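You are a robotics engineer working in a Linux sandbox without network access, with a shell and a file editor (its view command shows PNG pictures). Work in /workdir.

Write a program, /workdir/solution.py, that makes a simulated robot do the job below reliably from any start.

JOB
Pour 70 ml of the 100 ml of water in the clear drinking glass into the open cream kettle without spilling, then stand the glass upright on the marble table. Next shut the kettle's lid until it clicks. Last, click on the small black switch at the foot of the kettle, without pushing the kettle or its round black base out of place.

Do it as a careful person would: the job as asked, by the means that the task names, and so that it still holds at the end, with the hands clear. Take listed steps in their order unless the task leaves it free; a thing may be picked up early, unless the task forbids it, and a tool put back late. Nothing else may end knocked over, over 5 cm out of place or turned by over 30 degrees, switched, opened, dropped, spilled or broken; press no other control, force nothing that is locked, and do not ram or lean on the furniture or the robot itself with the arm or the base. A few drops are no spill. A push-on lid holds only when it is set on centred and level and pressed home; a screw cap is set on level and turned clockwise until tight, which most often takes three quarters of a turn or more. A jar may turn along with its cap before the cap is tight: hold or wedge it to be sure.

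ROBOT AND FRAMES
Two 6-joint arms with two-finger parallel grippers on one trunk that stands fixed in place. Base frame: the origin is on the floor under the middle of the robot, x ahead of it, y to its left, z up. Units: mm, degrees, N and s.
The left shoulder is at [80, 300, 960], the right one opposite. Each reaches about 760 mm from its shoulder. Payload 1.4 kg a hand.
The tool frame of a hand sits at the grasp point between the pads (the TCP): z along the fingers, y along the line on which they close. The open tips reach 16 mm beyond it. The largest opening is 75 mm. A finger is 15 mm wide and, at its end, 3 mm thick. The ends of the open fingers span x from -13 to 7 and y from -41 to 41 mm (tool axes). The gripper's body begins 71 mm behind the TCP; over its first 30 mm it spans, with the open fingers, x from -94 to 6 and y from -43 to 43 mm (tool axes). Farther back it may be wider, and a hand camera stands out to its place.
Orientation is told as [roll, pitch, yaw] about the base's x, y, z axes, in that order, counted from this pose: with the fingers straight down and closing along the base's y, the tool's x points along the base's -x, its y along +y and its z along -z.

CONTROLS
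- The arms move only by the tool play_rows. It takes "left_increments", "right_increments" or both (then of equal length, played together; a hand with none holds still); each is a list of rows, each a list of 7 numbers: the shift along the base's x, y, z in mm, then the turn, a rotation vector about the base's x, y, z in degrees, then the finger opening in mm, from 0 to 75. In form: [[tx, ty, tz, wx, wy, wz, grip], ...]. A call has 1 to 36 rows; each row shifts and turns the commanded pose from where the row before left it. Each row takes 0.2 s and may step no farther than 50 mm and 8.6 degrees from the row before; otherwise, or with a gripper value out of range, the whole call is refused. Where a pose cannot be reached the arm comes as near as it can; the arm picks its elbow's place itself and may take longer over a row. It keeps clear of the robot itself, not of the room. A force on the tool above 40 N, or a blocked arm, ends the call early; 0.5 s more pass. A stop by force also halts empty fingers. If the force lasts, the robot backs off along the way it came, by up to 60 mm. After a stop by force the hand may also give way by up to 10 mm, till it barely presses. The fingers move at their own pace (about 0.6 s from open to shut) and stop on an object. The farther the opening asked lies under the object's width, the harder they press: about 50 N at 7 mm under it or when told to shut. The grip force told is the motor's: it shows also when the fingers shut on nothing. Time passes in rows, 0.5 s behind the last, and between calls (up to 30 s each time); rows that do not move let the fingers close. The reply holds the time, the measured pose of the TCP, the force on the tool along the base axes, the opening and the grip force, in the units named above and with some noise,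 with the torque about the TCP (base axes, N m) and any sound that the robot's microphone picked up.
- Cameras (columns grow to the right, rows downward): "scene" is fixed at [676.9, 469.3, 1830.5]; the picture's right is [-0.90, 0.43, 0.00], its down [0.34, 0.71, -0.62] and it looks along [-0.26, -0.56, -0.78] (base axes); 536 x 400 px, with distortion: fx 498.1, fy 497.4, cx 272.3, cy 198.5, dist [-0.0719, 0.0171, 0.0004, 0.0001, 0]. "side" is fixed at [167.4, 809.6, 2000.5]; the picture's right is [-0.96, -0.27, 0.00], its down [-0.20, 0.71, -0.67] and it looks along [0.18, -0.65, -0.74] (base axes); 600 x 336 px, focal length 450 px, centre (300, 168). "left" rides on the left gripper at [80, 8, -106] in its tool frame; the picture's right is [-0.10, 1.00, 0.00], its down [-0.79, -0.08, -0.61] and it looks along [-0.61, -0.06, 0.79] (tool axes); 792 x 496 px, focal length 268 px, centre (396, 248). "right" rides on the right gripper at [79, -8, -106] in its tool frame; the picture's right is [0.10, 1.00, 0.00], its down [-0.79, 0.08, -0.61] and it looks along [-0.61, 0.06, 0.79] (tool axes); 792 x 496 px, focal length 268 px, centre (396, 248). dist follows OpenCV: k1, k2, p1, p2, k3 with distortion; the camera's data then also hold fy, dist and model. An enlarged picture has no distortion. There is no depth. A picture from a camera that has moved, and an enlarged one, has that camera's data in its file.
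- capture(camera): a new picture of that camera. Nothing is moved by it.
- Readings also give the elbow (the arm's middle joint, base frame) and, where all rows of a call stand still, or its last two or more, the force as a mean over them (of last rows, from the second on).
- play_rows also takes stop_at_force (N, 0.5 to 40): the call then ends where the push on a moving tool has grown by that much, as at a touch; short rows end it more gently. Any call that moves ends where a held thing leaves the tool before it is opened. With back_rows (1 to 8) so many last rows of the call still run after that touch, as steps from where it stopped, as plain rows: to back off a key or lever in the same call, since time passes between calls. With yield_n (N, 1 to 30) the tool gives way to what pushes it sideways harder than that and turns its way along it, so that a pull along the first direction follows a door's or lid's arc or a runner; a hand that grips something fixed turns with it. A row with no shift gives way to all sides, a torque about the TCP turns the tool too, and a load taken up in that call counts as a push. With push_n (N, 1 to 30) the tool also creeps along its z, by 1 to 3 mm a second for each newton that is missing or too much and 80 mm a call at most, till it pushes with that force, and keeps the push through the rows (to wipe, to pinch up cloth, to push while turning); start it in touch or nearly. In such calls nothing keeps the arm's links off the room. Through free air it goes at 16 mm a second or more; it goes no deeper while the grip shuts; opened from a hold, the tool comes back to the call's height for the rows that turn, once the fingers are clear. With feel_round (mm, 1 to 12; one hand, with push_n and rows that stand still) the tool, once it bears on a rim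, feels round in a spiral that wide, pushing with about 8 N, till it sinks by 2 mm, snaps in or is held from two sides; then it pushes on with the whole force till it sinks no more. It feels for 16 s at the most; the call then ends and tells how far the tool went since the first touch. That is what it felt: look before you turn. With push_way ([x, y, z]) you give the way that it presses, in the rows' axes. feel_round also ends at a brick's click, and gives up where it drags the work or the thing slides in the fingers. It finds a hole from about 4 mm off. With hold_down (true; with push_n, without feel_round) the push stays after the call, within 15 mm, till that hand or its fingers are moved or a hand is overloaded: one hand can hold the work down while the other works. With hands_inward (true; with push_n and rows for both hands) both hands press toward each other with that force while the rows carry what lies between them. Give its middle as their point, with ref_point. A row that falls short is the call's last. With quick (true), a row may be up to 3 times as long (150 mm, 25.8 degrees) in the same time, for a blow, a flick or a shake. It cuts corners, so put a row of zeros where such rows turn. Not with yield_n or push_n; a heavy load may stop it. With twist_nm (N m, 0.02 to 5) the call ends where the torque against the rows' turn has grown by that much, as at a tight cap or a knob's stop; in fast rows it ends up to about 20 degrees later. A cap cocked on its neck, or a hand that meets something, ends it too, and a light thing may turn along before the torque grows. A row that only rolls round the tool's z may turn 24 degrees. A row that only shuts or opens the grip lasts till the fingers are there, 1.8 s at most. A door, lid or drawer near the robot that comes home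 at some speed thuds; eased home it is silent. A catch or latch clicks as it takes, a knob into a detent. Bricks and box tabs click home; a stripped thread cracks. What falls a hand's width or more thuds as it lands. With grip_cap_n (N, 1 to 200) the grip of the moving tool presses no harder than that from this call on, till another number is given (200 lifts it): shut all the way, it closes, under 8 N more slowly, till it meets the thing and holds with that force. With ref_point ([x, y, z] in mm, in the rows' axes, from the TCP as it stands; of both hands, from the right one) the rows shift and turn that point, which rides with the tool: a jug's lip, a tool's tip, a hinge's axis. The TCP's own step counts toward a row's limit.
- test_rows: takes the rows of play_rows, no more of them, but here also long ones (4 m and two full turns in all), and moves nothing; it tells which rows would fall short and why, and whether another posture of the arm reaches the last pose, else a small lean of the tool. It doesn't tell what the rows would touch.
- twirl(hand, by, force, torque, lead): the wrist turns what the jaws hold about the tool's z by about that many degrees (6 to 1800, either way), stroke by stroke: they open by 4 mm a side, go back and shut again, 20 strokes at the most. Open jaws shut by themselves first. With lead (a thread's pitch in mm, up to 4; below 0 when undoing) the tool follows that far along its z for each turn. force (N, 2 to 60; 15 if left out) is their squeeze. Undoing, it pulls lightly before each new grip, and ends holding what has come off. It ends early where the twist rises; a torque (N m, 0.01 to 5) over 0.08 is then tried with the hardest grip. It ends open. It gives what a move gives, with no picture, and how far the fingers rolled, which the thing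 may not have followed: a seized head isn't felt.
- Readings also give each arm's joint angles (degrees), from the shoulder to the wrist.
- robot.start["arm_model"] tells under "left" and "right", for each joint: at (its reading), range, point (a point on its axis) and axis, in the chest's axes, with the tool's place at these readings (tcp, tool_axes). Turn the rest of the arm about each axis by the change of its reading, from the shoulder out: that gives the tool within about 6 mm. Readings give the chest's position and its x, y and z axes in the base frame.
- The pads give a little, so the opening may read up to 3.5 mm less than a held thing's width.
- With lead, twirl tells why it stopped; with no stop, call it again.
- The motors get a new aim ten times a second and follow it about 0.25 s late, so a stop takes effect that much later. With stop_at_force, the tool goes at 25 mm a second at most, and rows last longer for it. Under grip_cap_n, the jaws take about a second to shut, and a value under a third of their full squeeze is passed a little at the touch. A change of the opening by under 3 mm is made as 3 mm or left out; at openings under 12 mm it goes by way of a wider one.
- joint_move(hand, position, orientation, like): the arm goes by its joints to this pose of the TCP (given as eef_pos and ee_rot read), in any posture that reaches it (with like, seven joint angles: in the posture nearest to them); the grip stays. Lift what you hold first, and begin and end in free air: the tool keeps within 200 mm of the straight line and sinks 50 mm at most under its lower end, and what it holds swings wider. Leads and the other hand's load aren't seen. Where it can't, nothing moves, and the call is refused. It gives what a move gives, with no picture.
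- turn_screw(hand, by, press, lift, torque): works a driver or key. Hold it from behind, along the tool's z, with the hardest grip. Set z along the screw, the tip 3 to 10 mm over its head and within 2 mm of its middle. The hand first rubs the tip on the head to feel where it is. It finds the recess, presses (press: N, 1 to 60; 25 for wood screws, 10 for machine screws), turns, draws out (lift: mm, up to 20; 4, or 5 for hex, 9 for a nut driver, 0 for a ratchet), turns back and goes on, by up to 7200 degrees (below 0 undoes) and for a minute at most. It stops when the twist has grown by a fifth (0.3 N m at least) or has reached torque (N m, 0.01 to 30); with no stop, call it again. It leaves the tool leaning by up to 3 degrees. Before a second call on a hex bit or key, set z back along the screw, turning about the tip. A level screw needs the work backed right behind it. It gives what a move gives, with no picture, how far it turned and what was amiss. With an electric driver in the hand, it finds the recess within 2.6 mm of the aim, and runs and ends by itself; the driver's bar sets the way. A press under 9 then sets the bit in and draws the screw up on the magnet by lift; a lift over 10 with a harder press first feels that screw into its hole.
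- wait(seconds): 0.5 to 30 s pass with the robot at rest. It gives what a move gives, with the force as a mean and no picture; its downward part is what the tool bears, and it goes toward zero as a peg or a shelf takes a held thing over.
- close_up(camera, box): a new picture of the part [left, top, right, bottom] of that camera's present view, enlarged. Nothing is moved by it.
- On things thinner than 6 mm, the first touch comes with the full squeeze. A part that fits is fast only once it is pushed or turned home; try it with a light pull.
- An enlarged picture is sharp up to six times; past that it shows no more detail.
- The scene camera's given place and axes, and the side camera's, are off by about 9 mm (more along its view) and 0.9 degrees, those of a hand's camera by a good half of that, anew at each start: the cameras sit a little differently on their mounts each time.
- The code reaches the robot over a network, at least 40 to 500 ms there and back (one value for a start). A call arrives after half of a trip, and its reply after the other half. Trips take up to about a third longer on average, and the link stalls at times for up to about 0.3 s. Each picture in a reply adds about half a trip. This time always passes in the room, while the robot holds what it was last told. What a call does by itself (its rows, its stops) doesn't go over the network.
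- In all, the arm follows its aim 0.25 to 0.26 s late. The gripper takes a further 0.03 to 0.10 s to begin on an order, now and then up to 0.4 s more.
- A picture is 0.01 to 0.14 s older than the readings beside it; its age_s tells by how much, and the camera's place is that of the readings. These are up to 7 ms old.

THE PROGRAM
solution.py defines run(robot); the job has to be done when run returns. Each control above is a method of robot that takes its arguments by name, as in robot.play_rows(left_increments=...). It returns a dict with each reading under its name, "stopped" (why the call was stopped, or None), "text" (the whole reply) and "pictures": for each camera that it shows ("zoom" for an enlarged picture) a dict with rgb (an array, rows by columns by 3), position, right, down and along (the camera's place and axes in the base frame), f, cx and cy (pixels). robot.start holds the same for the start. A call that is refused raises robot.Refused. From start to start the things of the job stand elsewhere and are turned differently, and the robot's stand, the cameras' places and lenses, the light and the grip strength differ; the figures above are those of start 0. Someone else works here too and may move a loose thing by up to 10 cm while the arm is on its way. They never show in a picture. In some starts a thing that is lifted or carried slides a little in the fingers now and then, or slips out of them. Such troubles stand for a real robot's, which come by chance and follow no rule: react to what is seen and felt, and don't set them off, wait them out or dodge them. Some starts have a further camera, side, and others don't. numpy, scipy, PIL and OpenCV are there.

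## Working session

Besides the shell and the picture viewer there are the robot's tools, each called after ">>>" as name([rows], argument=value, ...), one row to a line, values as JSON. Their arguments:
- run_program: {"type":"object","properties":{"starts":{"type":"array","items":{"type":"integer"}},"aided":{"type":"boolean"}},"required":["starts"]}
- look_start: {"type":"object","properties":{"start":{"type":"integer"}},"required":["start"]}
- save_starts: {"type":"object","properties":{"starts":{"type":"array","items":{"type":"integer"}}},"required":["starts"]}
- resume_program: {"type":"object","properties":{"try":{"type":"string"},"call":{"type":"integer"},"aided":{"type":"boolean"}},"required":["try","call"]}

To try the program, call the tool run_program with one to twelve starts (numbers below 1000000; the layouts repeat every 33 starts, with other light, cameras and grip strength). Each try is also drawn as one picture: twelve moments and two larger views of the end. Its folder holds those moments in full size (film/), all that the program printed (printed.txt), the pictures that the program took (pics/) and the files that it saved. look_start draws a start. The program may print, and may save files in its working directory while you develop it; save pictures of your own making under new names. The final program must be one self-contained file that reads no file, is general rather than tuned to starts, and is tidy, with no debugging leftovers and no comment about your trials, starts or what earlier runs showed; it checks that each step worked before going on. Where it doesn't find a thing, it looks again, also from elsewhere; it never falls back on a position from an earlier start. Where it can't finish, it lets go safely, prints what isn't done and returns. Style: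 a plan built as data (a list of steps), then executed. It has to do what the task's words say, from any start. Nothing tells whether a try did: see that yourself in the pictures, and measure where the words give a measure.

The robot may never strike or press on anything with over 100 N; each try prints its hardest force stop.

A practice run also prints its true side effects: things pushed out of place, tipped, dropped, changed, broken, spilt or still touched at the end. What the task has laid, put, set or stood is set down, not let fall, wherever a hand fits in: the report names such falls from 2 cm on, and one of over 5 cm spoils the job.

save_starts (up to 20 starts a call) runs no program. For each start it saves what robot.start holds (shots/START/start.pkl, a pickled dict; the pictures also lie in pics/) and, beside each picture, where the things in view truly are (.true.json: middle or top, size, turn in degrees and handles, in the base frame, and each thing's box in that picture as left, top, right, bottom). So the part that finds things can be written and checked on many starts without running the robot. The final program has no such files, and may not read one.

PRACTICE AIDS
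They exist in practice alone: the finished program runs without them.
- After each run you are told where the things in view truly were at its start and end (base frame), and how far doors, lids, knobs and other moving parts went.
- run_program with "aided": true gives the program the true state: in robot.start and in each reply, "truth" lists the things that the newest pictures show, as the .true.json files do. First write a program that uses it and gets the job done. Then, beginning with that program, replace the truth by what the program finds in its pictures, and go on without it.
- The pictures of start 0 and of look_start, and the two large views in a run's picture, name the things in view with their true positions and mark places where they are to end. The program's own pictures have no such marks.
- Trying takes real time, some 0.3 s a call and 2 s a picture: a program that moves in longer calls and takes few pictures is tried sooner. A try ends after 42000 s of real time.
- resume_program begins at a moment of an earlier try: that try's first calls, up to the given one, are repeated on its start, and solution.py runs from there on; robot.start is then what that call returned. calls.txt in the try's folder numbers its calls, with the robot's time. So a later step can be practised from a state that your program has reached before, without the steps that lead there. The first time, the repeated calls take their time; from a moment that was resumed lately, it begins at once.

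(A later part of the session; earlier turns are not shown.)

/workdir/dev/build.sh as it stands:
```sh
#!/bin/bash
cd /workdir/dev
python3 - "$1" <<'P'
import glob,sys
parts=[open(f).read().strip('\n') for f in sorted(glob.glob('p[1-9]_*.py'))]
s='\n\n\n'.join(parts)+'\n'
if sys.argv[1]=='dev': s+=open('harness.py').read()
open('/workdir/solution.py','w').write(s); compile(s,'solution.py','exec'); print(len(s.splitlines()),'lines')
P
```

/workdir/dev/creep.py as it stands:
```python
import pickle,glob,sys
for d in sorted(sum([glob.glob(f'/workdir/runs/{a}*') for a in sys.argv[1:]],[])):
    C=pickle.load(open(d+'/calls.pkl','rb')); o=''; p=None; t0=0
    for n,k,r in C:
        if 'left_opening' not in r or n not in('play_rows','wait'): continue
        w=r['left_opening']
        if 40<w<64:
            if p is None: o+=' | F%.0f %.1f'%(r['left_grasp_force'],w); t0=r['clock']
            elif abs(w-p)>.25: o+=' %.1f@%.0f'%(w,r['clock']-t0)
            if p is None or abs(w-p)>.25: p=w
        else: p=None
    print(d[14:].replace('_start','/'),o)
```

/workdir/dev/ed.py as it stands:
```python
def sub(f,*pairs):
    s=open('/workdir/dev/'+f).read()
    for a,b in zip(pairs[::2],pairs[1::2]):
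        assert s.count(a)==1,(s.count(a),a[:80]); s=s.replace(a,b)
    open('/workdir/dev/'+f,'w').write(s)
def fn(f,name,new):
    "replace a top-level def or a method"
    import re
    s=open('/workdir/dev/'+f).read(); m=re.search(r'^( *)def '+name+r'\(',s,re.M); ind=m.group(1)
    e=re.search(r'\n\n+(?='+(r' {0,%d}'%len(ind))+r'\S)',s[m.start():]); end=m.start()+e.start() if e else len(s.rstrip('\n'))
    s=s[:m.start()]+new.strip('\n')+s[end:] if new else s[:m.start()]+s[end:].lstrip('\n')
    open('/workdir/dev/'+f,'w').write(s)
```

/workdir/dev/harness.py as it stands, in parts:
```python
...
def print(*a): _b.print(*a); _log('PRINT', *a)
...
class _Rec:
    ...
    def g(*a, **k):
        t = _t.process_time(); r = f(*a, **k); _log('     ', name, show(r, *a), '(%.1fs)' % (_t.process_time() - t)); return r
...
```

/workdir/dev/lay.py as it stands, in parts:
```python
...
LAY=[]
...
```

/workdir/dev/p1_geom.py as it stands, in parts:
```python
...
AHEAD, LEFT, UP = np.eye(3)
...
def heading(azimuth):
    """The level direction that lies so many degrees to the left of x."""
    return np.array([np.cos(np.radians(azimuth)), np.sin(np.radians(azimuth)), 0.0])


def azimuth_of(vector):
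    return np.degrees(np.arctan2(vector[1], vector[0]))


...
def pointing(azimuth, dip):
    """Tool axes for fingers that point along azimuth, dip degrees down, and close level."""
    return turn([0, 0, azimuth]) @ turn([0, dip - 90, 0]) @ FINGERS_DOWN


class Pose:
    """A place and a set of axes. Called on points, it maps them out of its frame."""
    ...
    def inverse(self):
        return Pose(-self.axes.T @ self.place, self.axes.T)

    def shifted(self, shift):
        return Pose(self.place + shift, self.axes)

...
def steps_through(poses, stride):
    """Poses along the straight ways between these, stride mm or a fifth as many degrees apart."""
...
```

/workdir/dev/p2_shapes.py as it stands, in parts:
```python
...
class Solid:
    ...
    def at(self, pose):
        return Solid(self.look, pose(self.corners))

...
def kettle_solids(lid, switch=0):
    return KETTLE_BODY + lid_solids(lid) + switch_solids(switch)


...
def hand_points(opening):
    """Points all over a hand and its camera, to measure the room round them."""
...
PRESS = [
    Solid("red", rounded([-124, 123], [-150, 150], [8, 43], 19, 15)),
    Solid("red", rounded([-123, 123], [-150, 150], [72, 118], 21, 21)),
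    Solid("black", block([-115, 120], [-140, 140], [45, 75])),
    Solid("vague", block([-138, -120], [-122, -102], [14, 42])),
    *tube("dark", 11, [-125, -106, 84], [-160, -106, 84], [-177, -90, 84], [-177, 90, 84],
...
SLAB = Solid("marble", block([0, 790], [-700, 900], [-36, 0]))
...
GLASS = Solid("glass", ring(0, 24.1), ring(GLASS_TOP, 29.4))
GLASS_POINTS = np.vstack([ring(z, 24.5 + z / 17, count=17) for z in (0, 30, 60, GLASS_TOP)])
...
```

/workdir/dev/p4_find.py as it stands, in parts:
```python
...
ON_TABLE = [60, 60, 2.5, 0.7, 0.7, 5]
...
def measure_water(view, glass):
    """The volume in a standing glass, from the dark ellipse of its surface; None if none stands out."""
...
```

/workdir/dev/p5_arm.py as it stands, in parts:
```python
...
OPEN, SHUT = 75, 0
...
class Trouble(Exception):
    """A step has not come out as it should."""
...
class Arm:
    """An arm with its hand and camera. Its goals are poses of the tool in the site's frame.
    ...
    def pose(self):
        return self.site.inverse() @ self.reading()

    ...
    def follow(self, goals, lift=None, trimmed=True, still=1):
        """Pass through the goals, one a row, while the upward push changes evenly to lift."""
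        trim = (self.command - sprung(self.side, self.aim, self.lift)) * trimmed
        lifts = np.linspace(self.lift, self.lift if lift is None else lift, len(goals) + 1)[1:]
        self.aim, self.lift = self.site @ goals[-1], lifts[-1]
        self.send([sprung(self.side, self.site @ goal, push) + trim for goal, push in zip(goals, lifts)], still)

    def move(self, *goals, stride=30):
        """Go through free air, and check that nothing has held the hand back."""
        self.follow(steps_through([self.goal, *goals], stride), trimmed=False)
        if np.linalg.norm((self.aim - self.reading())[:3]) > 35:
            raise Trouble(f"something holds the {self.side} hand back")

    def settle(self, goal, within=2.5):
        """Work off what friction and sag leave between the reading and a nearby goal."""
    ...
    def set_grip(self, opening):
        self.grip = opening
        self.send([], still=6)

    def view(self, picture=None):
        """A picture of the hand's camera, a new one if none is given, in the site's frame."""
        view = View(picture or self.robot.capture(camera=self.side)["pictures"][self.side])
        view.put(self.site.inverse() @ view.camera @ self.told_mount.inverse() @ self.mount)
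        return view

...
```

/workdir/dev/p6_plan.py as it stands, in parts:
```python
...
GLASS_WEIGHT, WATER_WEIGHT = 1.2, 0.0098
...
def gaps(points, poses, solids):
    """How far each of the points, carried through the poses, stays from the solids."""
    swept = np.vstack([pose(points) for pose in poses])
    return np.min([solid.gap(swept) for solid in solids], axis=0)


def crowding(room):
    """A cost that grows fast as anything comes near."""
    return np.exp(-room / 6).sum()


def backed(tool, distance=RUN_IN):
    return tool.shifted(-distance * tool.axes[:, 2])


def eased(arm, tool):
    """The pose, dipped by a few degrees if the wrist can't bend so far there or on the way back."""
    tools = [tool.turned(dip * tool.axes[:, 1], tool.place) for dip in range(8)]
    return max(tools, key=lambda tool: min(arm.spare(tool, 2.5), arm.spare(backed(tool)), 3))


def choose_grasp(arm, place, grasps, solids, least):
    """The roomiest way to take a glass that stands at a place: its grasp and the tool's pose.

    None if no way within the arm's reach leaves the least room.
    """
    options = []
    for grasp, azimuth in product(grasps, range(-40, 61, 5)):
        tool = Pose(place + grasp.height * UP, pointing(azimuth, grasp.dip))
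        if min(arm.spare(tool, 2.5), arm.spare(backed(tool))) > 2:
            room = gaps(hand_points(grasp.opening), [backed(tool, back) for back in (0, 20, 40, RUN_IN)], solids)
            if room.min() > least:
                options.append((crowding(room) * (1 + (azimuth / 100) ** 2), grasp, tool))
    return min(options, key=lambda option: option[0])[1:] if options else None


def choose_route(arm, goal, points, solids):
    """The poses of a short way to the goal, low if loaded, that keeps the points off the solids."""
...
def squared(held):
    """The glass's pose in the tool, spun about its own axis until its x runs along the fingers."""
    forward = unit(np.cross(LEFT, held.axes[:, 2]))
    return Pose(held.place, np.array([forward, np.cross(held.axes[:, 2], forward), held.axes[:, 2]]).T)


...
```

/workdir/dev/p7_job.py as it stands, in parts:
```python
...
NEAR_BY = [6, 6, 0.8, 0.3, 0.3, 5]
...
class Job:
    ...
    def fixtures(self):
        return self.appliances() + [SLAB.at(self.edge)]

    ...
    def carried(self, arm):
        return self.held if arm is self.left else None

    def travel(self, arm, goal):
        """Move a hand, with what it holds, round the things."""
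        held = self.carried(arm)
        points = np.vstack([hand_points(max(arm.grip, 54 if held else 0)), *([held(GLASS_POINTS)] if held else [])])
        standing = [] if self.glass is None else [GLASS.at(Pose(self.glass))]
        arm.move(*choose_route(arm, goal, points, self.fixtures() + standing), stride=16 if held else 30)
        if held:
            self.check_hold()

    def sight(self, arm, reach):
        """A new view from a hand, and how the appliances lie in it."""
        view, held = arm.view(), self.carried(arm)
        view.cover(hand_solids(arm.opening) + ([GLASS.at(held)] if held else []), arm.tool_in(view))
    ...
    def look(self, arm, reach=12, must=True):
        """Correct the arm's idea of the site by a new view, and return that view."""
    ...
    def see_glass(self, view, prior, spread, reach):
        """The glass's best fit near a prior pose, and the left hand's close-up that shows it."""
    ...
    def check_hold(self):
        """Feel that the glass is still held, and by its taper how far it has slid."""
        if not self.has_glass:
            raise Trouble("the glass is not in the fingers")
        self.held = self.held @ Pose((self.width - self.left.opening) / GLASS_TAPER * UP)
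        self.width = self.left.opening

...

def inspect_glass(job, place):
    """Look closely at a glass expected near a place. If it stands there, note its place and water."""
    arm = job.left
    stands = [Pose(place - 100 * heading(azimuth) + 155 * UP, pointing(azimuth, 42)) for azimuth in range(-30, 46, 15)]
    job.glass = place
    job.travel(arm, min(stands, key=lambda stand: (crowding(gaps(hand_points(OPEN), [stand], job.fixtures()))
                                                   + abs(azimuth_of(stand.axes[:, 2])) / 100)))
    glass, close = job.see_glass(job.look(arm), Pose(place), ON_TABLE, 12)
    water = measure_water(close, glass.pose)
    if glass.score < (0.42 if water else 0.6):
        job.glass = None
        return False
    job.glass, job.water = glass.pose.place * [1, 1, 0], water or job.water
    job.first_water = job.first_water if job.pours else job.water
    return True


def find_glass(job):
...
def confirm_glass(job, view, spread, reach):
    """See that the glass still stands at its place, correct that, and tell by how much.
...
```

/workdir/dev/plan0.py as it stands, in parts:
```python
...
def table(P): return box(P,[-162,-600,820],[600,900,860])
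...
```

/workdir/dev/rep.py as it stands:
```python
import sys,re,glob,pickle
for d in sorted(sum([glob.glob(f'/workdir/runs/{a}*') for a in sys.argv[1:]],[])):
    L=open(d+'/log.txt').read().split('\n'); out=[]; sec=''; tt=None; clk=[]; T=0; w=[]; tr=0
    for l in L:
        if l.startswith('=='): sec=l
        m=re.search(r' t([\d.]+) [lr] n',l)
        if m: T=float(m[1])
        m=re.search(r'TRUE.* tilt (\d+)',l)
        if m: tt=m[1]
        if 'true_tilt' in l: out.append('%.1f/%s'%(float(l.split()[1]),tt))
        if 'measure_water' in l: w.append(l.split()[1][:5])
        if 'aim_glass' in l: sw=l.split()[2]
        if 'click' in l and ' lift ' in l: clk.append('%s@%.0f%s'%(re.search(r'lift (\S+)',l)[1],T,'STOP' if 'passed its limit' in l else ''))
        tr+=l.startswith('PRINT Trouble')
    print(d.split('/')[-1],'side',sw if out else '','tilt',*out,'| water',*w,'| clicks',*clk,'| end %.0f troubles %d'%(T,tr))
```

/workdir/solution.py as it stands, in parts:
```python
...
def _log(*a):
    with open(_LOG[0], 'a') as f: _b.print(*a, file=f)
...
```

```bash
cd /workdir/dev; cut -c1-230 /workdir/runs/017_start142/log.txt | sed -n 14,110p; python3 creep.py 017; python3 rep.py 017
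```

```text
      search_kettle 0.97 n120 [644.7 -24.1 854.2] [ 0.2 -0.3  0.7] (0.6s)
      find_table_edge 0.74 n57 [-157.2   -0.     0. ] [-0. -0.  0.] (0.0s)
== find the glass
      choose_route leave [0. 0. 0.] arrive [0. 0. 0.] to [-250.  170.  190.] room 150 (0.5s)
  #8 t11.9 l n7 at [-250.2  169.1  190.7] miss [-0.2 -0.9  0.7  0.2  0.   0.2] lift 0.0 open 25.5 F [-4.4  4.4 -3.2]  
  #9 capture left TRUE glass [-81. 148.  45.] tilt 0
      square_to_room [-3.9 -0.8 -1.2] +-[0.1 0.2 0.3] (0.1s)
      fit_site 0.90 n481 cam moves [10.   8.4 -8.6] turn [-3.7 -0.9  0.5] (1.0s)
      find_table_edge 0.00 n0 [0. 0. 0.] [0. 0. 0.] (0.0s)
      find_press 0.80 n320 [ 52.6 358.3   1.3] [0.5 0.4 0.8] (0.3s)
      guess_glass [([-80.0, 149.0, -0.0], 0.74), ([-71.0, 149.0, -3.0], 0.68), ([-53.0, 147.0, 7.0], 0.55)] (0.4s)
      choose_route leave [0. 0. 0.] arrive [0. 0. 0.] to [-180.2  149.2  155. ] room 59 (0.6s)
  #10 t16.3 l n3 at [-181.3  148.8  154. ] miss [-1.1 -0.5 -1.   0.1  0.3  0. ] lift 0.0 open 74.9 F [-4.7  2.3 -1.8]  
  #11 capture left TRUE glass [-81. 148.  45.] tilt 0
      square_to_room [-0.5  0.6 -2.6] +-[0.1 0.2 0.3] (0.1s)
      fit_site 0.85 n761 cam moves [ 1.3 -1.6  0.5] turn [0.2 0.1 0.1] (0.9s)
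  #12 close_up left TRUE glass [-81. 148.  45.] tilt 0
      fit_glass 0.64 n276 centre [-81.8 148.6  46.1] lean 0.4 moved [-1.7 -0.3  1.1  0.3  0.1  0.6] (0.6s)
      measure_water 100.61582617069607 (0.1s)
FAULT glass belief moved
== move the glass into the open
      choose_route leave [0. 0. 0.] arrive [0. 0. 0.] to [-118.1  150.6   89.4] room 17 (0.9s)
  #13 t22.9 l n10 at [-119.   150.    92.6] miss [-1.  -0.4  3.2 -0.1 -0.1 -0. ] lift 0.0 open 69.9 F [-5.4  6.7 -1.6]  
  #14 capture left TRUE glass [-81. 148.  45.] tilt 0
      square_to_room [ 1.  -0.9  0.3] +-[0.2 0.1 0.4] (0.1s)
      fit_site 0.72 n304 cam moves [ 2.6 -2.9  5.7] turn [ 0.5 -0.9  0.4] (0.6s)
  #15 close_up left TRUE glass [-81. 148.  45.] tilt 0
      fit_glass 0.32 n224 centre [-74.4 187.4  44.1] lean 0.2 moved [15.4 -3.7 -0.9 -0.2  0.   0. ] (0.4s)
PRINT Trouble in 'move the glass into the open': the glass is no longer where it stood.
== clear the hands
      choose_route leave [-70.   0.   0.] arrive [0. 0. 0.] to [-321.7  336.1  163.7] room 19 (0.9s)
  #16 t29.5 l n14 at [-321.9  335.3  162.9] miss [-0.1 -0.8 -0.7  0.1 -0.3 -0. ] lift 0.0 open 69.9 F [ 0.4 -1.2 -3.1]  
== find the kettle
  #17 capture scene TRUE glass [-140.  165.   26.] tilt 88
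      search_kettle 0.97 n119 [644.8 -24.2 854. ] [ 0.2 -0.3  0.7] (0.6s)
      find_table_edge 0.72 n57 [-157.2   -0.     0. ] [-0. -0.  0.] (0.0s)
== find the glass
      choose_route leave [0. 0. 0.] arrive [0. 0. 0.] to [-250.  170.  190.] room 108 (0.5s)
  #18 t33.6 l n7 at [-247.7  170.1  190.9] miss [ 2.3  0.1  0.9 -0.  -0.2  0.2] lift 0.0 open 16.3 F [-3.6  3.  -3.7]  
  #19 capture left TRUE glass [-140.  165.   26.] tilt 88
      square_to_room [-3.8 -0.6 -1.2] +-[0.1 0.2 0.3] (0.1s)
      fit_site 0.89 n488 cam moves [  9.4   7.  -10.3] turn [-3.6 -0.6  0.3] (0.9s)
      find_table_edge 0.00 n0 [0. 0. 0.] [0. 0. 0.] (0.0s)
      find_press 0.79 n322 [ 52.3 358.5   1.1] [0.4 0.2 0.8] (0.3s)
      guess_glass [([165.0, 187.0, 0.0], 0.54), ([-88.0, 274.0, -4.0], 0.43), ([-92.0, 239.0, -1.0], 0.42)] (0.4s)
      choose_route leave [0. 0. 0.] arrive [0. 0. 0.] to [ 65.3 187.5 155. ] room 21 (1.1s)
  #20 t39.5 l n11 at [ 31.  184.1 163.3] miss [0. 0. 0. 0. 0. 0.] lift 0.0 open 74.5 F [-2.9 -0.3 -0.4]  ['left hand out of reach, approached as far as the arm can: row 10 (row 10: the arm is stretched; short by 8.0 mm and 0.0 deg
PRINT Trouble in 'find the glass': the left arm stopped: out of reach.
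== clear the hands
  #21 t41.2 l n4 at [  0.4 187.9 178.5] miss [ -0.    3.9 -10.9   0.5   1.9  -0.4] lift 0.0 open 74.5 F [ 6.7 -1.3  3. ]  
      choose_route leave [0. 0. 0.] arrive [0. 0. 0.] to [-329.9  338.1  157. ] room 38 (1.4s)
  #22 t46.2 l n13 at [-329.7  341.6  148.6] miss [ 0.3  3.  -8.6  0.4  0.8 -0.3] lift 0.0 open 74.5 F [ 3.5 -1.4  3.4]  
== find the kettle
  #23 capture scene TRUE glass [-140.  165.   26.] tilt 88
      search_kettle 0.97 n120 [644.6 -24.1 854.3] [ 0.2 -0.3  0.7] (0.6s)
      find_table_edge 0.74 n57 [-157.2   -0.     0. ] [-0. -0.  0.] (0.0s)
== find the glass
      choose_route leave [0. 0. 0.] arrive [0. 0. 0.] to [-250.  170.  190.] room 150 (0.5s)
  #24 t50.4 l n7 at [-249.2  172.   181.3] miss [ 0.9  2.  -8.7  0.5  1.3 -0.1] lift 0.0 open 19.8 F [ 1.  -1.8  0.3]  
  #25 capture left TRUE glass [-140.  165.   26.] tilt 88
      square_to_room [-3.7 -0.6 -1.2] +-[0.1 0.2 0.3] (0.1s)
      fit_site 0.91 n463 cam moves [  9.8   8.5 -10. ] turn [-3.6 -0.7  0.3] (0.9s)
      find_table_edge 0.18 n146 [-119.4   -0.     0. ] [ 0.  -0.  -0.3] (0.0s)
      find_press 0.79 n315 [ 52.5 358.1   1.6] [0.5 0.1 1. ] (0.3s)
      guess_glass [([159.0, 68.0, -1.0], 0.66), ([167.0, 112.0, -1.0], 0.48), ([163.0, 186.0, -0.0], 0.44)] (0.4s)
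      choose_route leave [0. 0. 0.] arrive [0. 0. 0.] to [ 72.5 117.7 155. ] room 1 (1.2s)
  #26 t56.4 l n11 at [ 20.1 132.3 160.2] miss [0. 0. 0. 0. 0. 0.] lift 0.0 open 74.9 F [-5.8  1.2  0.4]  ['left hand out of reach, approached as far as the arm can: row 10 (row 10: the arm is stretched; short by 29.0 mm and 4.0 de
PRINT Trouble in 'find the glass': the left arm stopped: out of reach.
== clear the hands
  #27 t58.2 l n4 at [-10.5 143.5 170.5] miss [ -2.3  -0.7 -16.    0.6   2.2  -0.3] lift 0.0 open 74.9 F [ 7.  -2.8  3. ]  
      choose_route leave [0. 0. 0.] arrive [0. 0. 0.] to [-329.6  338.6  156.7] room 19 (1.2s)
  #28 t62.9 l n13 at [-330.9  338.3  144.4] miss [ -1.   -1.  -12.3  -0.2   1.8  -0.3] lift 0.0 open 74.9 F [ 1.6 -0.8  1.2]  
== find the kettle
  #29 capture scene TRUE glass [-140.  165.   26.] tilt 88
      search_kettle 0.98 n117 [646.1 -23.4 855.8] [ 0.2  0.  -1.8] (0.6s)
      find_table_edge 0.76 n57 [-159.8   -0.     0. ] [-0.  -0.   2.4] (0.0s)
== find the glass
      choose_route leave [0. 0. 0.] arrive [0. 0. 0.] to [-250.  170.  190.] room 148 (0.6s)
  #30 t67.0 l n7 at [-251.9  169.9  176.9] miss [ -1.9   0.  -13.1  -0.4   1.9  -0.2] lift 0.0 open 20.5 F [-0.4  1.9  0.1]  
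  #31 capture left TRUE glass [-140.  165.   26.] tilt 88
      square_to_room [-3.6 -1.1  1.3] +-[0.1 0.2 0.3] (0.1s)
      fit_site 0.91 n459 cam moves [10.3  9.8 -7.1] turn [-3.6 -1.   0.3] (0.9s)
      find_table_edge 0.17 n151 [-123.    0.    0.] [-0.  -0.   1.7] (0.0s)
      find_press 0.79 n334 [ 36.2 359.    2.6] [ 0.5 -0.1  3.1] (0.3s)
      guess_glass [([167.0, 121.0, -1.0], 0.51), ([128.0, 187.0, 2.0], 0.48), ([122.0, 187.0, 2.0], 0.48)] (0.4s)
      choose_route leave [0. 0. 0.] arrive [0. 0. 0.] to [ 69.9 147.1 155. ] room 14 (1.2s)
  #32 t73.1 l n11 at [ 14.3 153.3 144.6] miss [0. 0. 0. 0. 0. 0.] lift 0.0 open 74.9 F [-4.   0.3 -2.8]  ['left hand out of reach, approached as far as the arm can: row 10 (row 10: the arm is stretched; short by 28.0 mm and 2.0 de
PRINT Trouble in 'find the glass': the left arm stopped: out of reach.
== clear the hands
  #33 t74.9 l n4 at [-14.  156.6 167.3] miss [ 0.4 -2.1 -4.7  0.1  0.8 -0.2] lift 0.0 open 74.9 F [ 5.9 -2.6  3.2]  
      choose_route leave [0. 0. 0.] arrive [0. 0. 0.] to [-345.2  324.5  155.4] room 29 (1.4s)
  #34 t79.9 l n13 at [-344.5  322.   156.7] miss [ 0.6 -2.4  1.5 -0.  -0.1 -0.2] lift 0.0 open 74.9 F [ 1.9 -0.3  0.9]  
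== find the kettle
  #35 capture scene TRUE glass [-140.  165.   26.] tilt 88
      search_kettle 0.98 n117 [645.6 -22.9 856.6] [ 0.2  0.  -1.8] (0.6s)
      find_table_edge 0.67 n57 [-159.8   -0.     0. ] [-0.  -0.   2.4] (0.0s)
== find the glass
017/142 
017/151  | F31 51.9 51.6@21 51.2@48 | F30 50.8 50.2@41 | F0 40.8
017/86  | F26 50.7 | F26 51.7 50.7@15
017_start142 side  tilt | water 100.6 | clicks | end 97 troubles 5
017_start151 side 70 tilt 66.4/67 69.4/70 69.6/70 72.3/73 | water 100.1 100.1 38.33 38.33 29.50 | clicks -11.0@250 -4.5@287 | end 310 troubles 2
017_start86 side 75 tilt 67.0/67 69.2/70 71.2/71 73.6/73 | water 100.6 100.6 42.29 42.29 30.20 | clicks -14.5@228 -4.5@256 | end 276 troubles 2
```

View /workdir/runs/017_start142/film.png

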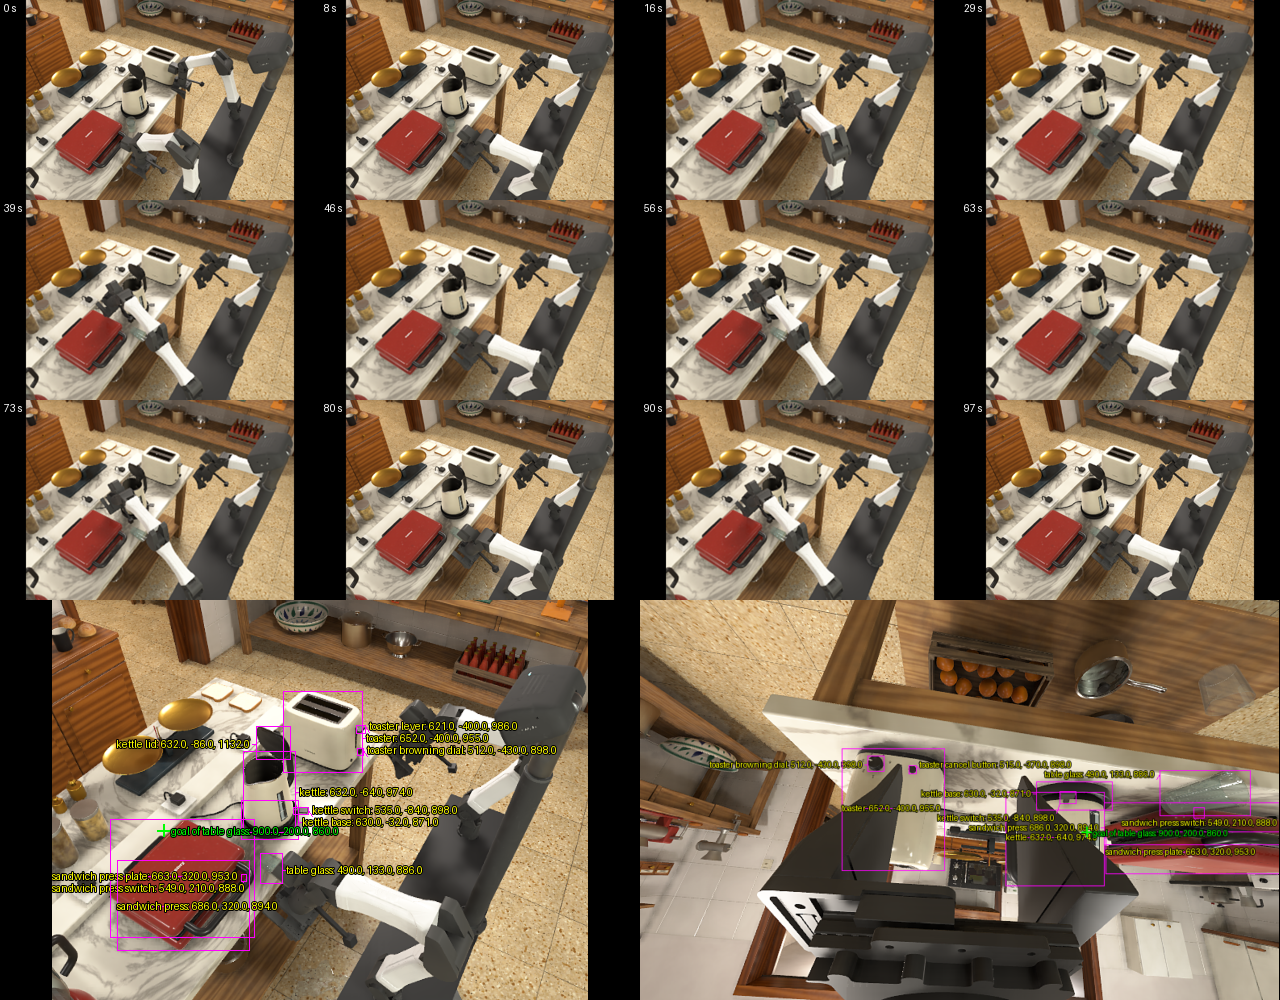

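```bash
cd /workdir/dev; export OPENBLAS_NUM_THREADS=1; python3 - <<'E'
from ed import *
fn('p7_job.py','travel','''
    def travel(self, arm, goal):
        """Move a hand, with what it holds, round the things. Returns the way back."""
        held = self.carried(arm)
        points = np.vstack([hand_points(max(arm.grip, 54 if held else 0)), *([held(GLASS_POINTS)] if held else [])])
        standing = [] if self.glass is None else [GLASS.at(Pose(self.glass))]
        route = [arm.goal, *choose_route(arm, goal, points, self.fixtures() + standing)]
        arm.move(*route, stride=16 if held else 30)
        if held:
            self.check_hold()
        return route[::-1]
''')
fn('p7_job.py','inspect_glass','''
def inspect_glass(job, place):
    """Look closely at a glass expected near a place. If it stands there, note its place and water."""
    arm, stand = job.left, choose_stand(job.left, place, job.fixtures())
    if not stand:
        return False
    job.glass = place
    job.travel(arm, stand)
    glass, close = job.see_glass(job.look(arm), Pose(place), ON_TABLE, 12)
    water = measure_water(close, glass.pose)
    if glass.score < (0.42 if water else 0.6):
        job.glass = None
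        return False
    job.glass, job.water = glass.pose.place * [1, 1, 0], water or job.water
    job.first_water = job.first_water if job.pours else job.water
    return True
''')
fn('p7_job.py','pick_up','''
def reach_round(job, grasp, tool):
    """Run the open fingers in round the glass, aiming anew on the way. Returns their pose."""
    arm = job.left
    for _ in range(3):
        shift = confirm_glass(job, job.look(arm, must=False), NEAR_BY, 12)
        tool = eased(arm, Pose(job.glass + grasp.height * UP, tool.axes))
        arm.settle(backed(tool))
        if shift < 9:
            break
    arm.follow(steps_through([backed(tool), tool], 10))
    arm.settle(tool)
    confirm_glass(job, arm.view(), [3, 3, 1.5, 0.5, 0.5, 5], 6)
    tool = tool.shifted(tool.axes[:, 1] * (tool.axes[:, 1] @ (job.glass - tool.place)))
    arm.settle(tool)
    return tool


def pick_up(job, grasps, least):
    """Take the standing glass and lift it just clear of the table."""
    arm = job.left
    choice = choose_grasp(arm, job.glass, grasps, job.fixtures(), least)
    if not choice:
        raise Trouble("there is no room to take the glass")
    grasp, tool = choice
    arm.grip = grasp.opening
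    way_back = job.travel(arm, backed(tool))
    try:
        tool = reach_round(job, grasp, tool)
    except Trouble:
        arm.move(*way_back, stride=12)
        raise
    job.held = squared(arm.pose.inverse() @ Pose(tool.place * [1, 1, 0]))
    job.glass, job.grasp = None, grasp
    arm.set_grip(SHUT)
    job.width = arm.opening
    job.check_hold()
    arm.follow(steps_through([tool, tool.shifted(15 * UP)], 2), lift=GLASS_WEIGHT + WATER_WEIGHT * job.water)
    arm.settle(tool.shifted(15 * UP), within=4)
    job.check_hold()
''')
sub('p6_plan.py','''def choose_grasp(''','''def choose_stand(arm, place, solids):
    """The roomiest pose from which the hand's camera looks into a glass at a place, or None."""
    options = []
    for azimuth in range(-30, 46, 15):
        stand = Pose(place - 100 * heading(azimuth) + 155 * UP, pointing(azimuth, 42))
        room = gaps(hand_points(OPEN), [stand], solids)
        if arm.spare(stand) > 2 and room.min() > 20:
            options.append((crowding(room) + abs(azimuth) / 100, stand))
    return min(options, key=lambda option: option[0])[1] if options else None


def choose_grasp(''')
E
./build.sh; cat > t_stand.py <<'E'
from rp import *
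from lay import LAY
class A:
    side='left'
    spare=Arm.spare
for k in range(33):
    K,G=LAY[k]; a=A(); a.site=Pose(K+[0,0,860]); g=G-K
    press=Pose([55,320-K[1]+4,0]); sol=kettle_solids(82)+[q.at(press) for q in PRESS]+[SLAB.at(Pose([-157,0,0]))]
    o=[]
    for p in (g,np.array([-105,135,0.])):
        s=choose_stand(a,p,sol); o.append('none' if not s else 'az %.0f room %.0f spare %.0f'%(azimuth_of(s.axes[:,2]),gaps(hand_points(75),[s],sol).min(),a.spare(s)))
    print(k,K[:2],g[:2],*o,sep=' | ')
E
python3 t_stand.py; head -20 dv.py; grep -h "find_press" /workdir/runs/01[3-6]*/log.txt | awk '{print $4,$5,$6}' | sort | uniq | head -30
```

```text
1395 lines
0 | [580. -32.] | [-66. 147.] | az 0 room 72 spare 57 | az 0 room 85 spare 53
1 | [680. -82.] | [-121.  149.] | az 0 room 112 spare 54 | az 0 room 108 spare 53
2 | [630. -32.] | [ -3. 152.] | az 0 room 52 spare 57 | az 0 room 85 spare 56
3 | [630. -32.] | [-55. 153.] | az 0 room 66 spare 58 | az 0 room 85 spare 56
4 | [580.  18.] | [-52. 141.] | az 0 room 47 spare 60 | az 0 room 80 spare 56
5 | [680. -82.] | [-113.  139.] | az 0 room 112 spare 53 | az 0 room 108 spare 53
6 | [680.  18.] | [-57. 144.] | az 0 room 46 spare 60 | az 0 room 80 spare 60
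7 | [580. -82.] | [-116.  137.] | az 0 room 115 spare 49 | az 0 room 108 spare 50
8 | [680. -32.] | [-127.  193.] | az 0 room 95 spare 60 | az 0 room 85 spare 57
9 | [630.  18.] | [-58. 145.] | az 0 room 46 spare 61 | az 0 room 80 spare 59
10 | [630. -32.] | [-81. 148.] | az 0 room 71 spare 58 | az 0 room 85 spare 56
11 | [630. -32.] | [-85. 146.] | az 0 room 73 spare 58 | az 0 room 85 spare 56
12 | [630.  18.] | [-127.  141.] | az 0 room 96 spare 58 | az 0 room 80 spare 59
13 | [630. -82.] | [-76. 146.] | az 0 room 98 spare 54 | az 0 room 108 spare 52
14 | [630. -32.] | [-111.  147.] | az 0 room 86 spare 57 | az 0 room 85 spare 56
15 | [630. -32.] | [-63. 150.] | az 0 room 69 spare 58 | az 0 room 85 spare 56
16 | [680. -32.] | [-123.  168.] | az 0 room 96 spare 59 | az 0 room 85 spare 57
17 | [680. -32.] | [-77. 146.] | az 0 room 73 spare 57 | az 0 room 85 spare 57
18 | [630. -82.] | [-57. 141.] | az 0 room 84 spare 53 | az 0 room 108 spare 52
19 | [630. -32.] | [-126.  186.] | az 0 room 98 spare 58 | az 0 room 85 spare 56
20 | [680. -32.] | [-127.  199.] | az 0 room 92 spare 61 | az 0 room 85 spare 57
21 | [580. -32.] | [-73. 147.] | az 0 room 72 spare 56 | az 0 room 85 spare 53
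22 | [580.  18.] | [-67. 154.] | az 0 room 50 spare 59 | az 0 room 80 spare 56
23 | [630.  18.] | [-35. 138.] | az 0 room 44 spare 60 | az 0 room 80 spare 59
24 | [580. -82.] | [-63. 135.] | az 0 room 90 spare 52 | az 0 room 108 spare 50
25 | [630. -82.] | [-84. 142.] | az 0 room 102 spare 53 | az 0 room 108 spare 52
26 | [630. -82.] | [-120.  145.] | az 0 room 115 spare 53 | az 0 room 108 spare 52
27 | [630. -32.] | [-125.  211.] | az 0 room 83 spare 59 | az 0 room 85 spare 56
28 | [630. -32.] | [-34. 157.] | az 0 room 62 spare 58 | az 0 room 85 spare 56
29 | [630. -82.] | [-67. 153.] | az 0 room 89 spare 54 | az 0 room 108 spare 52
30 | [630. -32.] | [-40. 153.] | az 0 room 66 spare 58 | az 0 room 85 spare 56
31 | [680. -82.] | [-110.  143.] | az 0 room 109 spare 54 | az 0 room 108 spare 53
32 | [630. -32.] | [-47. 143.] | az 0 room 73 spare 58 | az 0 room 85 spare 56
import json,glob,pickle,os
for _f in sorted(glob.glob('/workdir/dev/p[1-9]_*.py')): exec(compile(open(_f).read(),_f,'exec'))
np.set_printoptions(precision=1,suppress=True,linewidth=170)
def pic(f):
    f=f[:-4] if f.endswith('.png') else f
    c=json.load(open(f+'.json')); c['rgb']=cv2.imread(f+'.png')[...,::-1].copy(); return c
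def start(s): return pickle.load(open(f'/workdir/shots/{s}/start.pkl','rb'))
def paint(p,view,outs,s=1,rot=False,crop=None):
    im=cv2.resize(p['rgb'][...,::-1],None,fx=s,fy=s,interpolation=cv2.INTER_CUBIC)
    for o,col in outs:
        for u in view.project(o.points if hasattr(o,'points') else o): cv2.circle(im,tuple(np.int32(((u+.5)*s-.5)*16)),14,col,-1,cv2.LINE_AA,4)
    if crop is not None:
        c=(np.array(crop)*s).astype(int); im=im[max(c[1],0):c[3],max(c[0],0):c[2]]
    return im[::-1,::-1].copy() if rot else im
def sheet(ims,cols,f='/tmp/v/a.png',w=None):
    if w: ims=[cv2.resize(i,(w,int(w*i.shape[0]/i.shape[1])),interpolation=cv2.INTER_AREA) for i in ims]
    h=max(i.shape[0] for i in ims);W=max(i.shape[1] for i in ims); ims=[cv2.copyMakeBorder(i,0,h-i.shape[0],0,W-i.shape[1],0) for i in ims]
    while len(ims)%cols: ims.append(np.zeros_like(ims[0]))
    cv2.imwrite(f,np.vstack([np.hstack(ims[i:i+cols]) for i in range(0,len(ims),cols)]))
def tool_of(st,side): return Pose(st[side+'_eef_pos'],Rotation.from_euler('xyz',st[side+'_ee_rot'],degrees=True).as_matrix()@FINGERS_DOWN)
[ 49.5 355.4
[ 51.1 356.
[ 51.3 356.8
[ 51.9 356.1
[ 52.5 355.4
[ 52.5 356.4
[ 52.5 356.9
[ 52.5 357.
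[ 52.6 356.
[ 52.8 356.6
[ 52.8 356.8
[ 52.8 357.7
[ 52.9 355.3
[ 52.9 356.7
[ 53.4 356.3
[ 53.5 356.9
[ 53.6 355.5
[ 53.7 358.
[ 53.8 356.8
[ 53.9 357.7
[ 53.9 357.9
[ 54.1 357.6
[ 54.2 358.1
[ 54.3 357.
[ 54.3 357.4
[ 54.3 357.8
[ 54.5 356.9
[ 54.5 357.3
[ 54.5 357.4
[ 54.6 357.4
```

```bash
cd /workdir/dev; export OPENBLAS_NUM_THREADS=1; python3 - <<'E'
from ed import *
fn('p7_job.py','reach_round','''
def reach_round(job, grasp, tool):
    """Bring the open fingers round the glass, aiming anew on the way, or go back the way they came."""
    arm = job.left
    arm.grip = grasp.opening
    way_back = job.travel(arm, backed(tool))
    try:
        for _ in range(3):
            shift = confirm_glass(job, job.look(arm, must=False), NEAR_BY, 12)
            tool = eased(arm, Pose(job.glass + grasp.height * UP, tool.axes))
            arm.settle(backed(tool))
            if shift < 9:
                break
        arm.follow(steps_through([backed(tool), tool], 10))
        arm.settle(tool)
        confirm_glass(job, arm.view(), [3, 3, 1.5, 0.5, 0.5, 5], 6)
        tool = tool.shifted(tool.axes[:, 1] * (tool.axes[:, 1] @ (job.glass - tool.place)))
        arm.settle(tool)
    except Trouble:
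        arm.move(backed(tool), *way_back, stride=12)
        raise
    return tool
''')
sub('p7_job.py','''    grasp, tool = choice
    arm.grip = grasp.opening
    way_back = job.travel(arm, backed(tool))
    try:
        tool = reach_round(job, grasp, tool)
    except Trouble:
        arm.move(*way_back, stride=12)
        raise
''','''    tool = reach_round(job, *choice)
''','job.glass, job.grasp = None, grasp','job.glass, job.grasp = None, choice[0]')
E
cat > fault_b.py <<'E'
# dev only: a glass that is not where it was seen
_at2 = attempt; _F = []
def attempt(name, action, job):
    ok = _at2(name, action, job)
    if name == 'find the glass' and ok and not _F: _F.append(1); job.glass = job.glass + [-8, 42, 0]; _log('FAULT glass belief moved')
    return ok
E
./build.sh dev; cat fault_b.py >> /workdir/solution.py
```

```text
1453 lines
```

>>> run_program(starts=[142,156,161], aided=true)

```text
start 142: the program ran to its end; ended at 212 s after 116 calls; force stops 0; side effects: none; picture: runs/018_start142/film.png
truly, at the start (base frame, mm): table glass middle [549.0, 116.0, 905.0], turned -53.0 degrees; kettle middle [630.0, -63.0, 974.0], turned -90.0 degrees; marble table top [900.0, 200.0, 860.0], turned 90.0 degrees; kettle lid middle [631.0, -85.0, 1132.0], turned to 82.0 degrees (shut 0.0, open 82.0); kettle switch middle [533.0, -87.0, 898.0], turned to 0.0 degrees (shut 0.0, open 14.0); kettle base middle [630.0, -32.0, 871.0], turned -90.0 degrees; sandwich press switch middle [549.0, 210.0, 888.0], turned to -7.0 degrees (shut -7.0, open 7.0); toaster middle [652.0, -400.0, 955.0], turned -90.0 degrees; sandwich press plate middle [663.0, 320.0, 953.0], turned to -0.0 degrees (shut 0.0, open 100.0); sandwich press middle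 [686.0, 320.0, 894.0], turned -90.0 degrees
truly, at the end (base frame, mm): table glass middle [523.0, 100.0, 905.0], turned -65.0 degrees; kettle middle [630.0, -63.0, 974.0], turned -90.0 degrees; marble table top [900.0, 200.0, 860.0], turned 90.0 degrees; kettle lid middle [631.0, -35.0, 1075.0], turned to -0.0 degrees (shut 0.0, open 82.0); kettle switch middle [534.0, -87.0, 889.0], turned to 14.0 degrees (shut 0.0, open 14.0); kettle base middle [630.0, -32.0, 871.0], turned -90.0 degrees; toaster cancel button middle [515.0, -370.0, 898.0], slid to -0.0 (shut 0.0, open 2.0); toaster browning dial middle [512.0, -430.0, 898.0], turned to 100.0 degrees (shut 0.0, open 250.0); sandwich press switch middle [549.0, 210.0, 888.0], turned to -7.0 degrees (shut -7.0, open 7.0); toaster lever middle [621.0, -400.0, 986.0], slid to -0.0 (shut 0.0, open 76.0); sandwich press plate middle [663.0, 320.0, 953.0], turned to -0.0 degrees (shut 0.0, open 100.0); toaster middle [652.0, -400.0, 955.0], turned -90.0 degrees; sandwich press middle [686.0, 320.0, 894.0], turned -90.0 degrees
truly, parts that move: kettle lid turns from 0 (shut) to 82 (open) degrees: 82 at the start, -0 to 82 on the way, -0 at the end; kettle switch turns from 0 (shut) to 14 (open) degrees: 0 at the start, 0 to 14 on the way, 14 at the end; sandwich press switch turns from -7 (shut) to 7 (open) degrees: -7 at the start, -7 to -7 on the way, -7 at the end; sandwich press plate turns from 0 (shut) to 100 (open) degrees: -0 at the start, -0 to -0 on the way, -0 at the end; toaster cancel button slides from 0 (shut) to 2 (open) mm: -0 at the start, -0 to -0 on the way, -0 at the end; toaster browning dial turns from 0 (shut) to 250 (open) degrees: 100 at the start, 100 to 100 on the way, 100 at the end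; toaster lever slides from 0 (shut) to 76 (open) mm: -0 at the start, -0 to -0 on the way, -0 at the end
Trouble in 'move the glass into the open': the glass is no longer where it stood.
Poured 74 ml; 26 ml are left in the glass.
Done: the water is in the kettle, the lid is latched and the switch is on.

start 156: the program ran to its end; ended at 341 s after 189 calls; force stops 0; side effects: none; picture: runs/018_start156/film.png
truly, at the start (base frame, mm): table glass middle [517.0, 53.0, 905.0], turned -94.0 degrees; kettle middle [580.0, -113.0, 974.0], turned -90.0 degrees; marble table top [850.0, 150.0, 860.0], turned 90.0 degrees; kettle lid middle [581.0, -135.0, 1132.0], turned to 82.0 degrees (shut 0.0, open 82.0); kettle switch middle [483.0, -137.0, 898.0], turned to 0.0 degrees (shut 0.0, open 14.0); kettle base middle [580.0, -82.0, 871.0], turned -90.0 degrees; toaster cancel button middle [465.0, -420.0, 898.0], slid to -0.0 (shut 0.0, open 2.0); toaster browning dial middle [462.0, -480.0, 898.0], turned to 100.0 degrees (shut 0.0, open 250.0); sandwich press switch middle [499.0, 160.0, 888.0], turned to -7.0 degrees (shut -7.0, open 7.0); toaster lever middle [571.0, -450.0, 986.0], slid to -0.0 (shut 0.0, open 76.0); toaster middle [602.0, -450.0, 955.0], turned -90.0 degrees; sandwich press plate middle [613.0, 270.0, 953.0], turned to -0.0 degrees (shut 0.0, open 100.0); sandwich press middle [636.0, 270.0, 894.0], turned -90.0 degrees; toaster cord middle [827.0, -349.0, 873.0]
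truly, at the end (base frame, mm): table glass middle [476.0, 50.0, 905.0], turned -109.0 degrees; kettle middle [580.0, -113.0, 974.0], turned -90.0 degrees; marble table top [850.0, 150.0, 860.0], turned 90.0 degrees; kettle lid middle [581.0, -85.0, 1075.0], turned to -0.0 degrees (shut 0.0, open 82.0); kettle switch middle [484.0, -137.0, 889.0], turned to 14.0 degrees (shut 0.0, open 14.0); kettle base middle [580.0, -82.0, 871.0], turned -90.0 degrees; toaster cancel button middle [465.0, -420.0, 898.0], slid to -0.0 (shut 0.0, open 2.0); toaster browning dial middle [462.0, -480.0, 898.0], turned to 100.0 degrees (shut 0.0, open 250.0); sandwich press switch middle [499.0, 160.0, 888.0], turned to -7.0 degrees (shut -7.0, open 7.0); toaster lever middle [571.0, -450.0, 986.0], slid to -0.0 (shut 0.0, open 76.0); sandwich press plate middle [613.0, 270.0, 953.0], turned to -0.0 degrees (shut 0.0, open 100.0); toaster middle [602.0, -450.0, 955.0], turned -90.0 degrees; sandwich press middle [636.0, 270.0, 894.0], turned -90.0 degrees; blender speed dial middle [477.0, 700.0, 945.0], turned to 0.0 degrees (shut 0.0, open 120.0)
truly, parts that move: kettle lid turns from 0 (shut) to 82 (open) degrees: 82 at the start, -0 to 82 on the way, -0 at the end; kettle switch turns from 0 (shut) to 14 (open) degrees: 0 at the start, 0 to 14 on the way, 14 at the end; toaster cancel button slides from 0 (shut) to 2 (open) mm: -0 at the start, -0 to -0 on the way, -0 at the end; toaster browning dial turns from 0 (shut) to 250 (open) degrees: 100 at the start, 100 to 100 on the way, 100 at the end; sandwich press switch turns from -7 (shut) to 7 (open) degrees: -7 at the start, -7 to -7 on the way, -7 at the end; toaster lever slides from 0 (shut) to 76 (open) mm: -0 at the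 start, -0 to -0 on the way, -0 at the end; sandwich press plate turns from 0 (shut) to 100 (open) degrees: -0 at the start, -0 to -0 on the way, -0 at the end; blender speed dial turns from 0 (shut) to 120 (open) degrees: 0 at the start, 0 to 0 on the way, 0 at the end
Trouble in 'move the glass into the open': the glass is no longer where it stood.
Trouble in 'check the water': 7 ml are still missing.
Poured 76 ml; 25 ml are left in the glass.
Done: the water is in the kettle, the lid is latched and the switch is on.

start 161: the program ran to its end; ended at 239 s after 144 calls; force stops 0; side effects: none; picture: runs/018_start161/film.png
truly, at the start (base frame, mm): table glass middle [563.0, 71.0, 905.0], turned 179.0 degrees; kettle middle [630.0, -113.0, 974.0], turned -90.0 degrees; marble table top [900.0, 150.0, 860.0], turned 90.0 degrees; kettle lid middle [631.0, -135.0, 1132.0], turned to 82.0 degrees (shut 0.0, open 82.0); kettle switch middle [533.0, -137.0, 898.0], turned to 0.0 degrees (shut 0.0, open 14.0); kettle base middle [630.0, -82.0, 871.0], turned -90.0 degrees; toaster browning dial middle [512.0, -480.0, 898.0], turned to 100.0 degrees (shut 0.0, open 250.0); toaster lever middle [621.0, -450.0, 986.0], slid to -0.0 (shut 0.0, open 76.0); toaster middle [652.0, -450.0, 955.0], turned -90.0 degrees; sandwich press plate middle [663.0, 270.0, 953.0], turned to -0.0 degrees (shut 0.0, open 100.0); sandwich press middle [686.0, 270.0, 894.0], turned -90.0 degrees
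truly, at the end (base frame, mm): table glass middle [523.0, 52.0, 905.0], turned 151.0 degrees; kettle middle [630.0, -113.0, 974.0], turned -90.0 degrees; marble table top [900.0, 150.0, 860.0], turned 90.0 degrees; kettle lid middle [631.0, -85.0, 1075.0], turned to -0.0 degrees (shut 0.0, open 82.0); kettle switch middle [535.0, -137.0, 889.0], turned to 14.0 degrees (shut 0.0, open 14.0); kettle base middle [630.0, -82.0, 871.0], turned -90.0 degrees; toaster cancel button middle [515.0, -420.0, 898.0], slid to -0.0 (shut 0.0, open 2.0); toaster browning dial middle [512.0, -480.0, 898.0], turned to 100.0 degrees (shut 0.0, open 250.0); sandwich press switch middle [549.0, 160.0, 888.0], turned to -7.0 degrees (shut -7.0, open 7.0); toaster lever middle [621.0, -450.0, 986.0], slid to -0.0 (shut 0.0, open 76.0); sandwich press plate middle [663.0, 270.0, 953.0], turned to -0.0 degrees (shut 0.0, open 100.0); toaster middle [652.0, -450.0, 955.0], turned -90.0 degrees; sandwich press middle [686.0, 270.0, 894.0], turned -90.0 degrees
truly, parts that move: kettle lid turns from 0 (shut) to 82 (open) degrees: 82 at the start, -0 to 82 on the way, -0 at the end; kettle switch turns from 0 (shut) to 14 (open) degrees: 0 at the start, 0 to 14 on the way, 14 at the end; toaster browning dial turns from 0 (shut) to 250 (open) degrees: 100 at the start, 100 to 100 on the way, 100 at the end; toaster lever slides from 0 (shut) to 76 (open) mm: -0 at the start, -0 to -0 on the way, -0 at the end; sandwich press plate turns from 0 (shut) to 100 (open) degrees: -0 at the start, -0 to -0 on the way, -0 at the end; toaster cancel button slides from 0 (shut) to 2 (open) mm: -0 at the start, -0 to -0 on the way, -0 at the end; sandwich press switch turns from -7 (shut) to 7 (open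) degrees: -7 at the start, -7 to -7 on the way, -7 at the end
Trouble in 'move the glass into the open': the glass is no longer where it stood.
Poured 72 ml; 28 ml are left in the glass.
Done: the water is in the kettle, the lid is latched and the switch is on.
```

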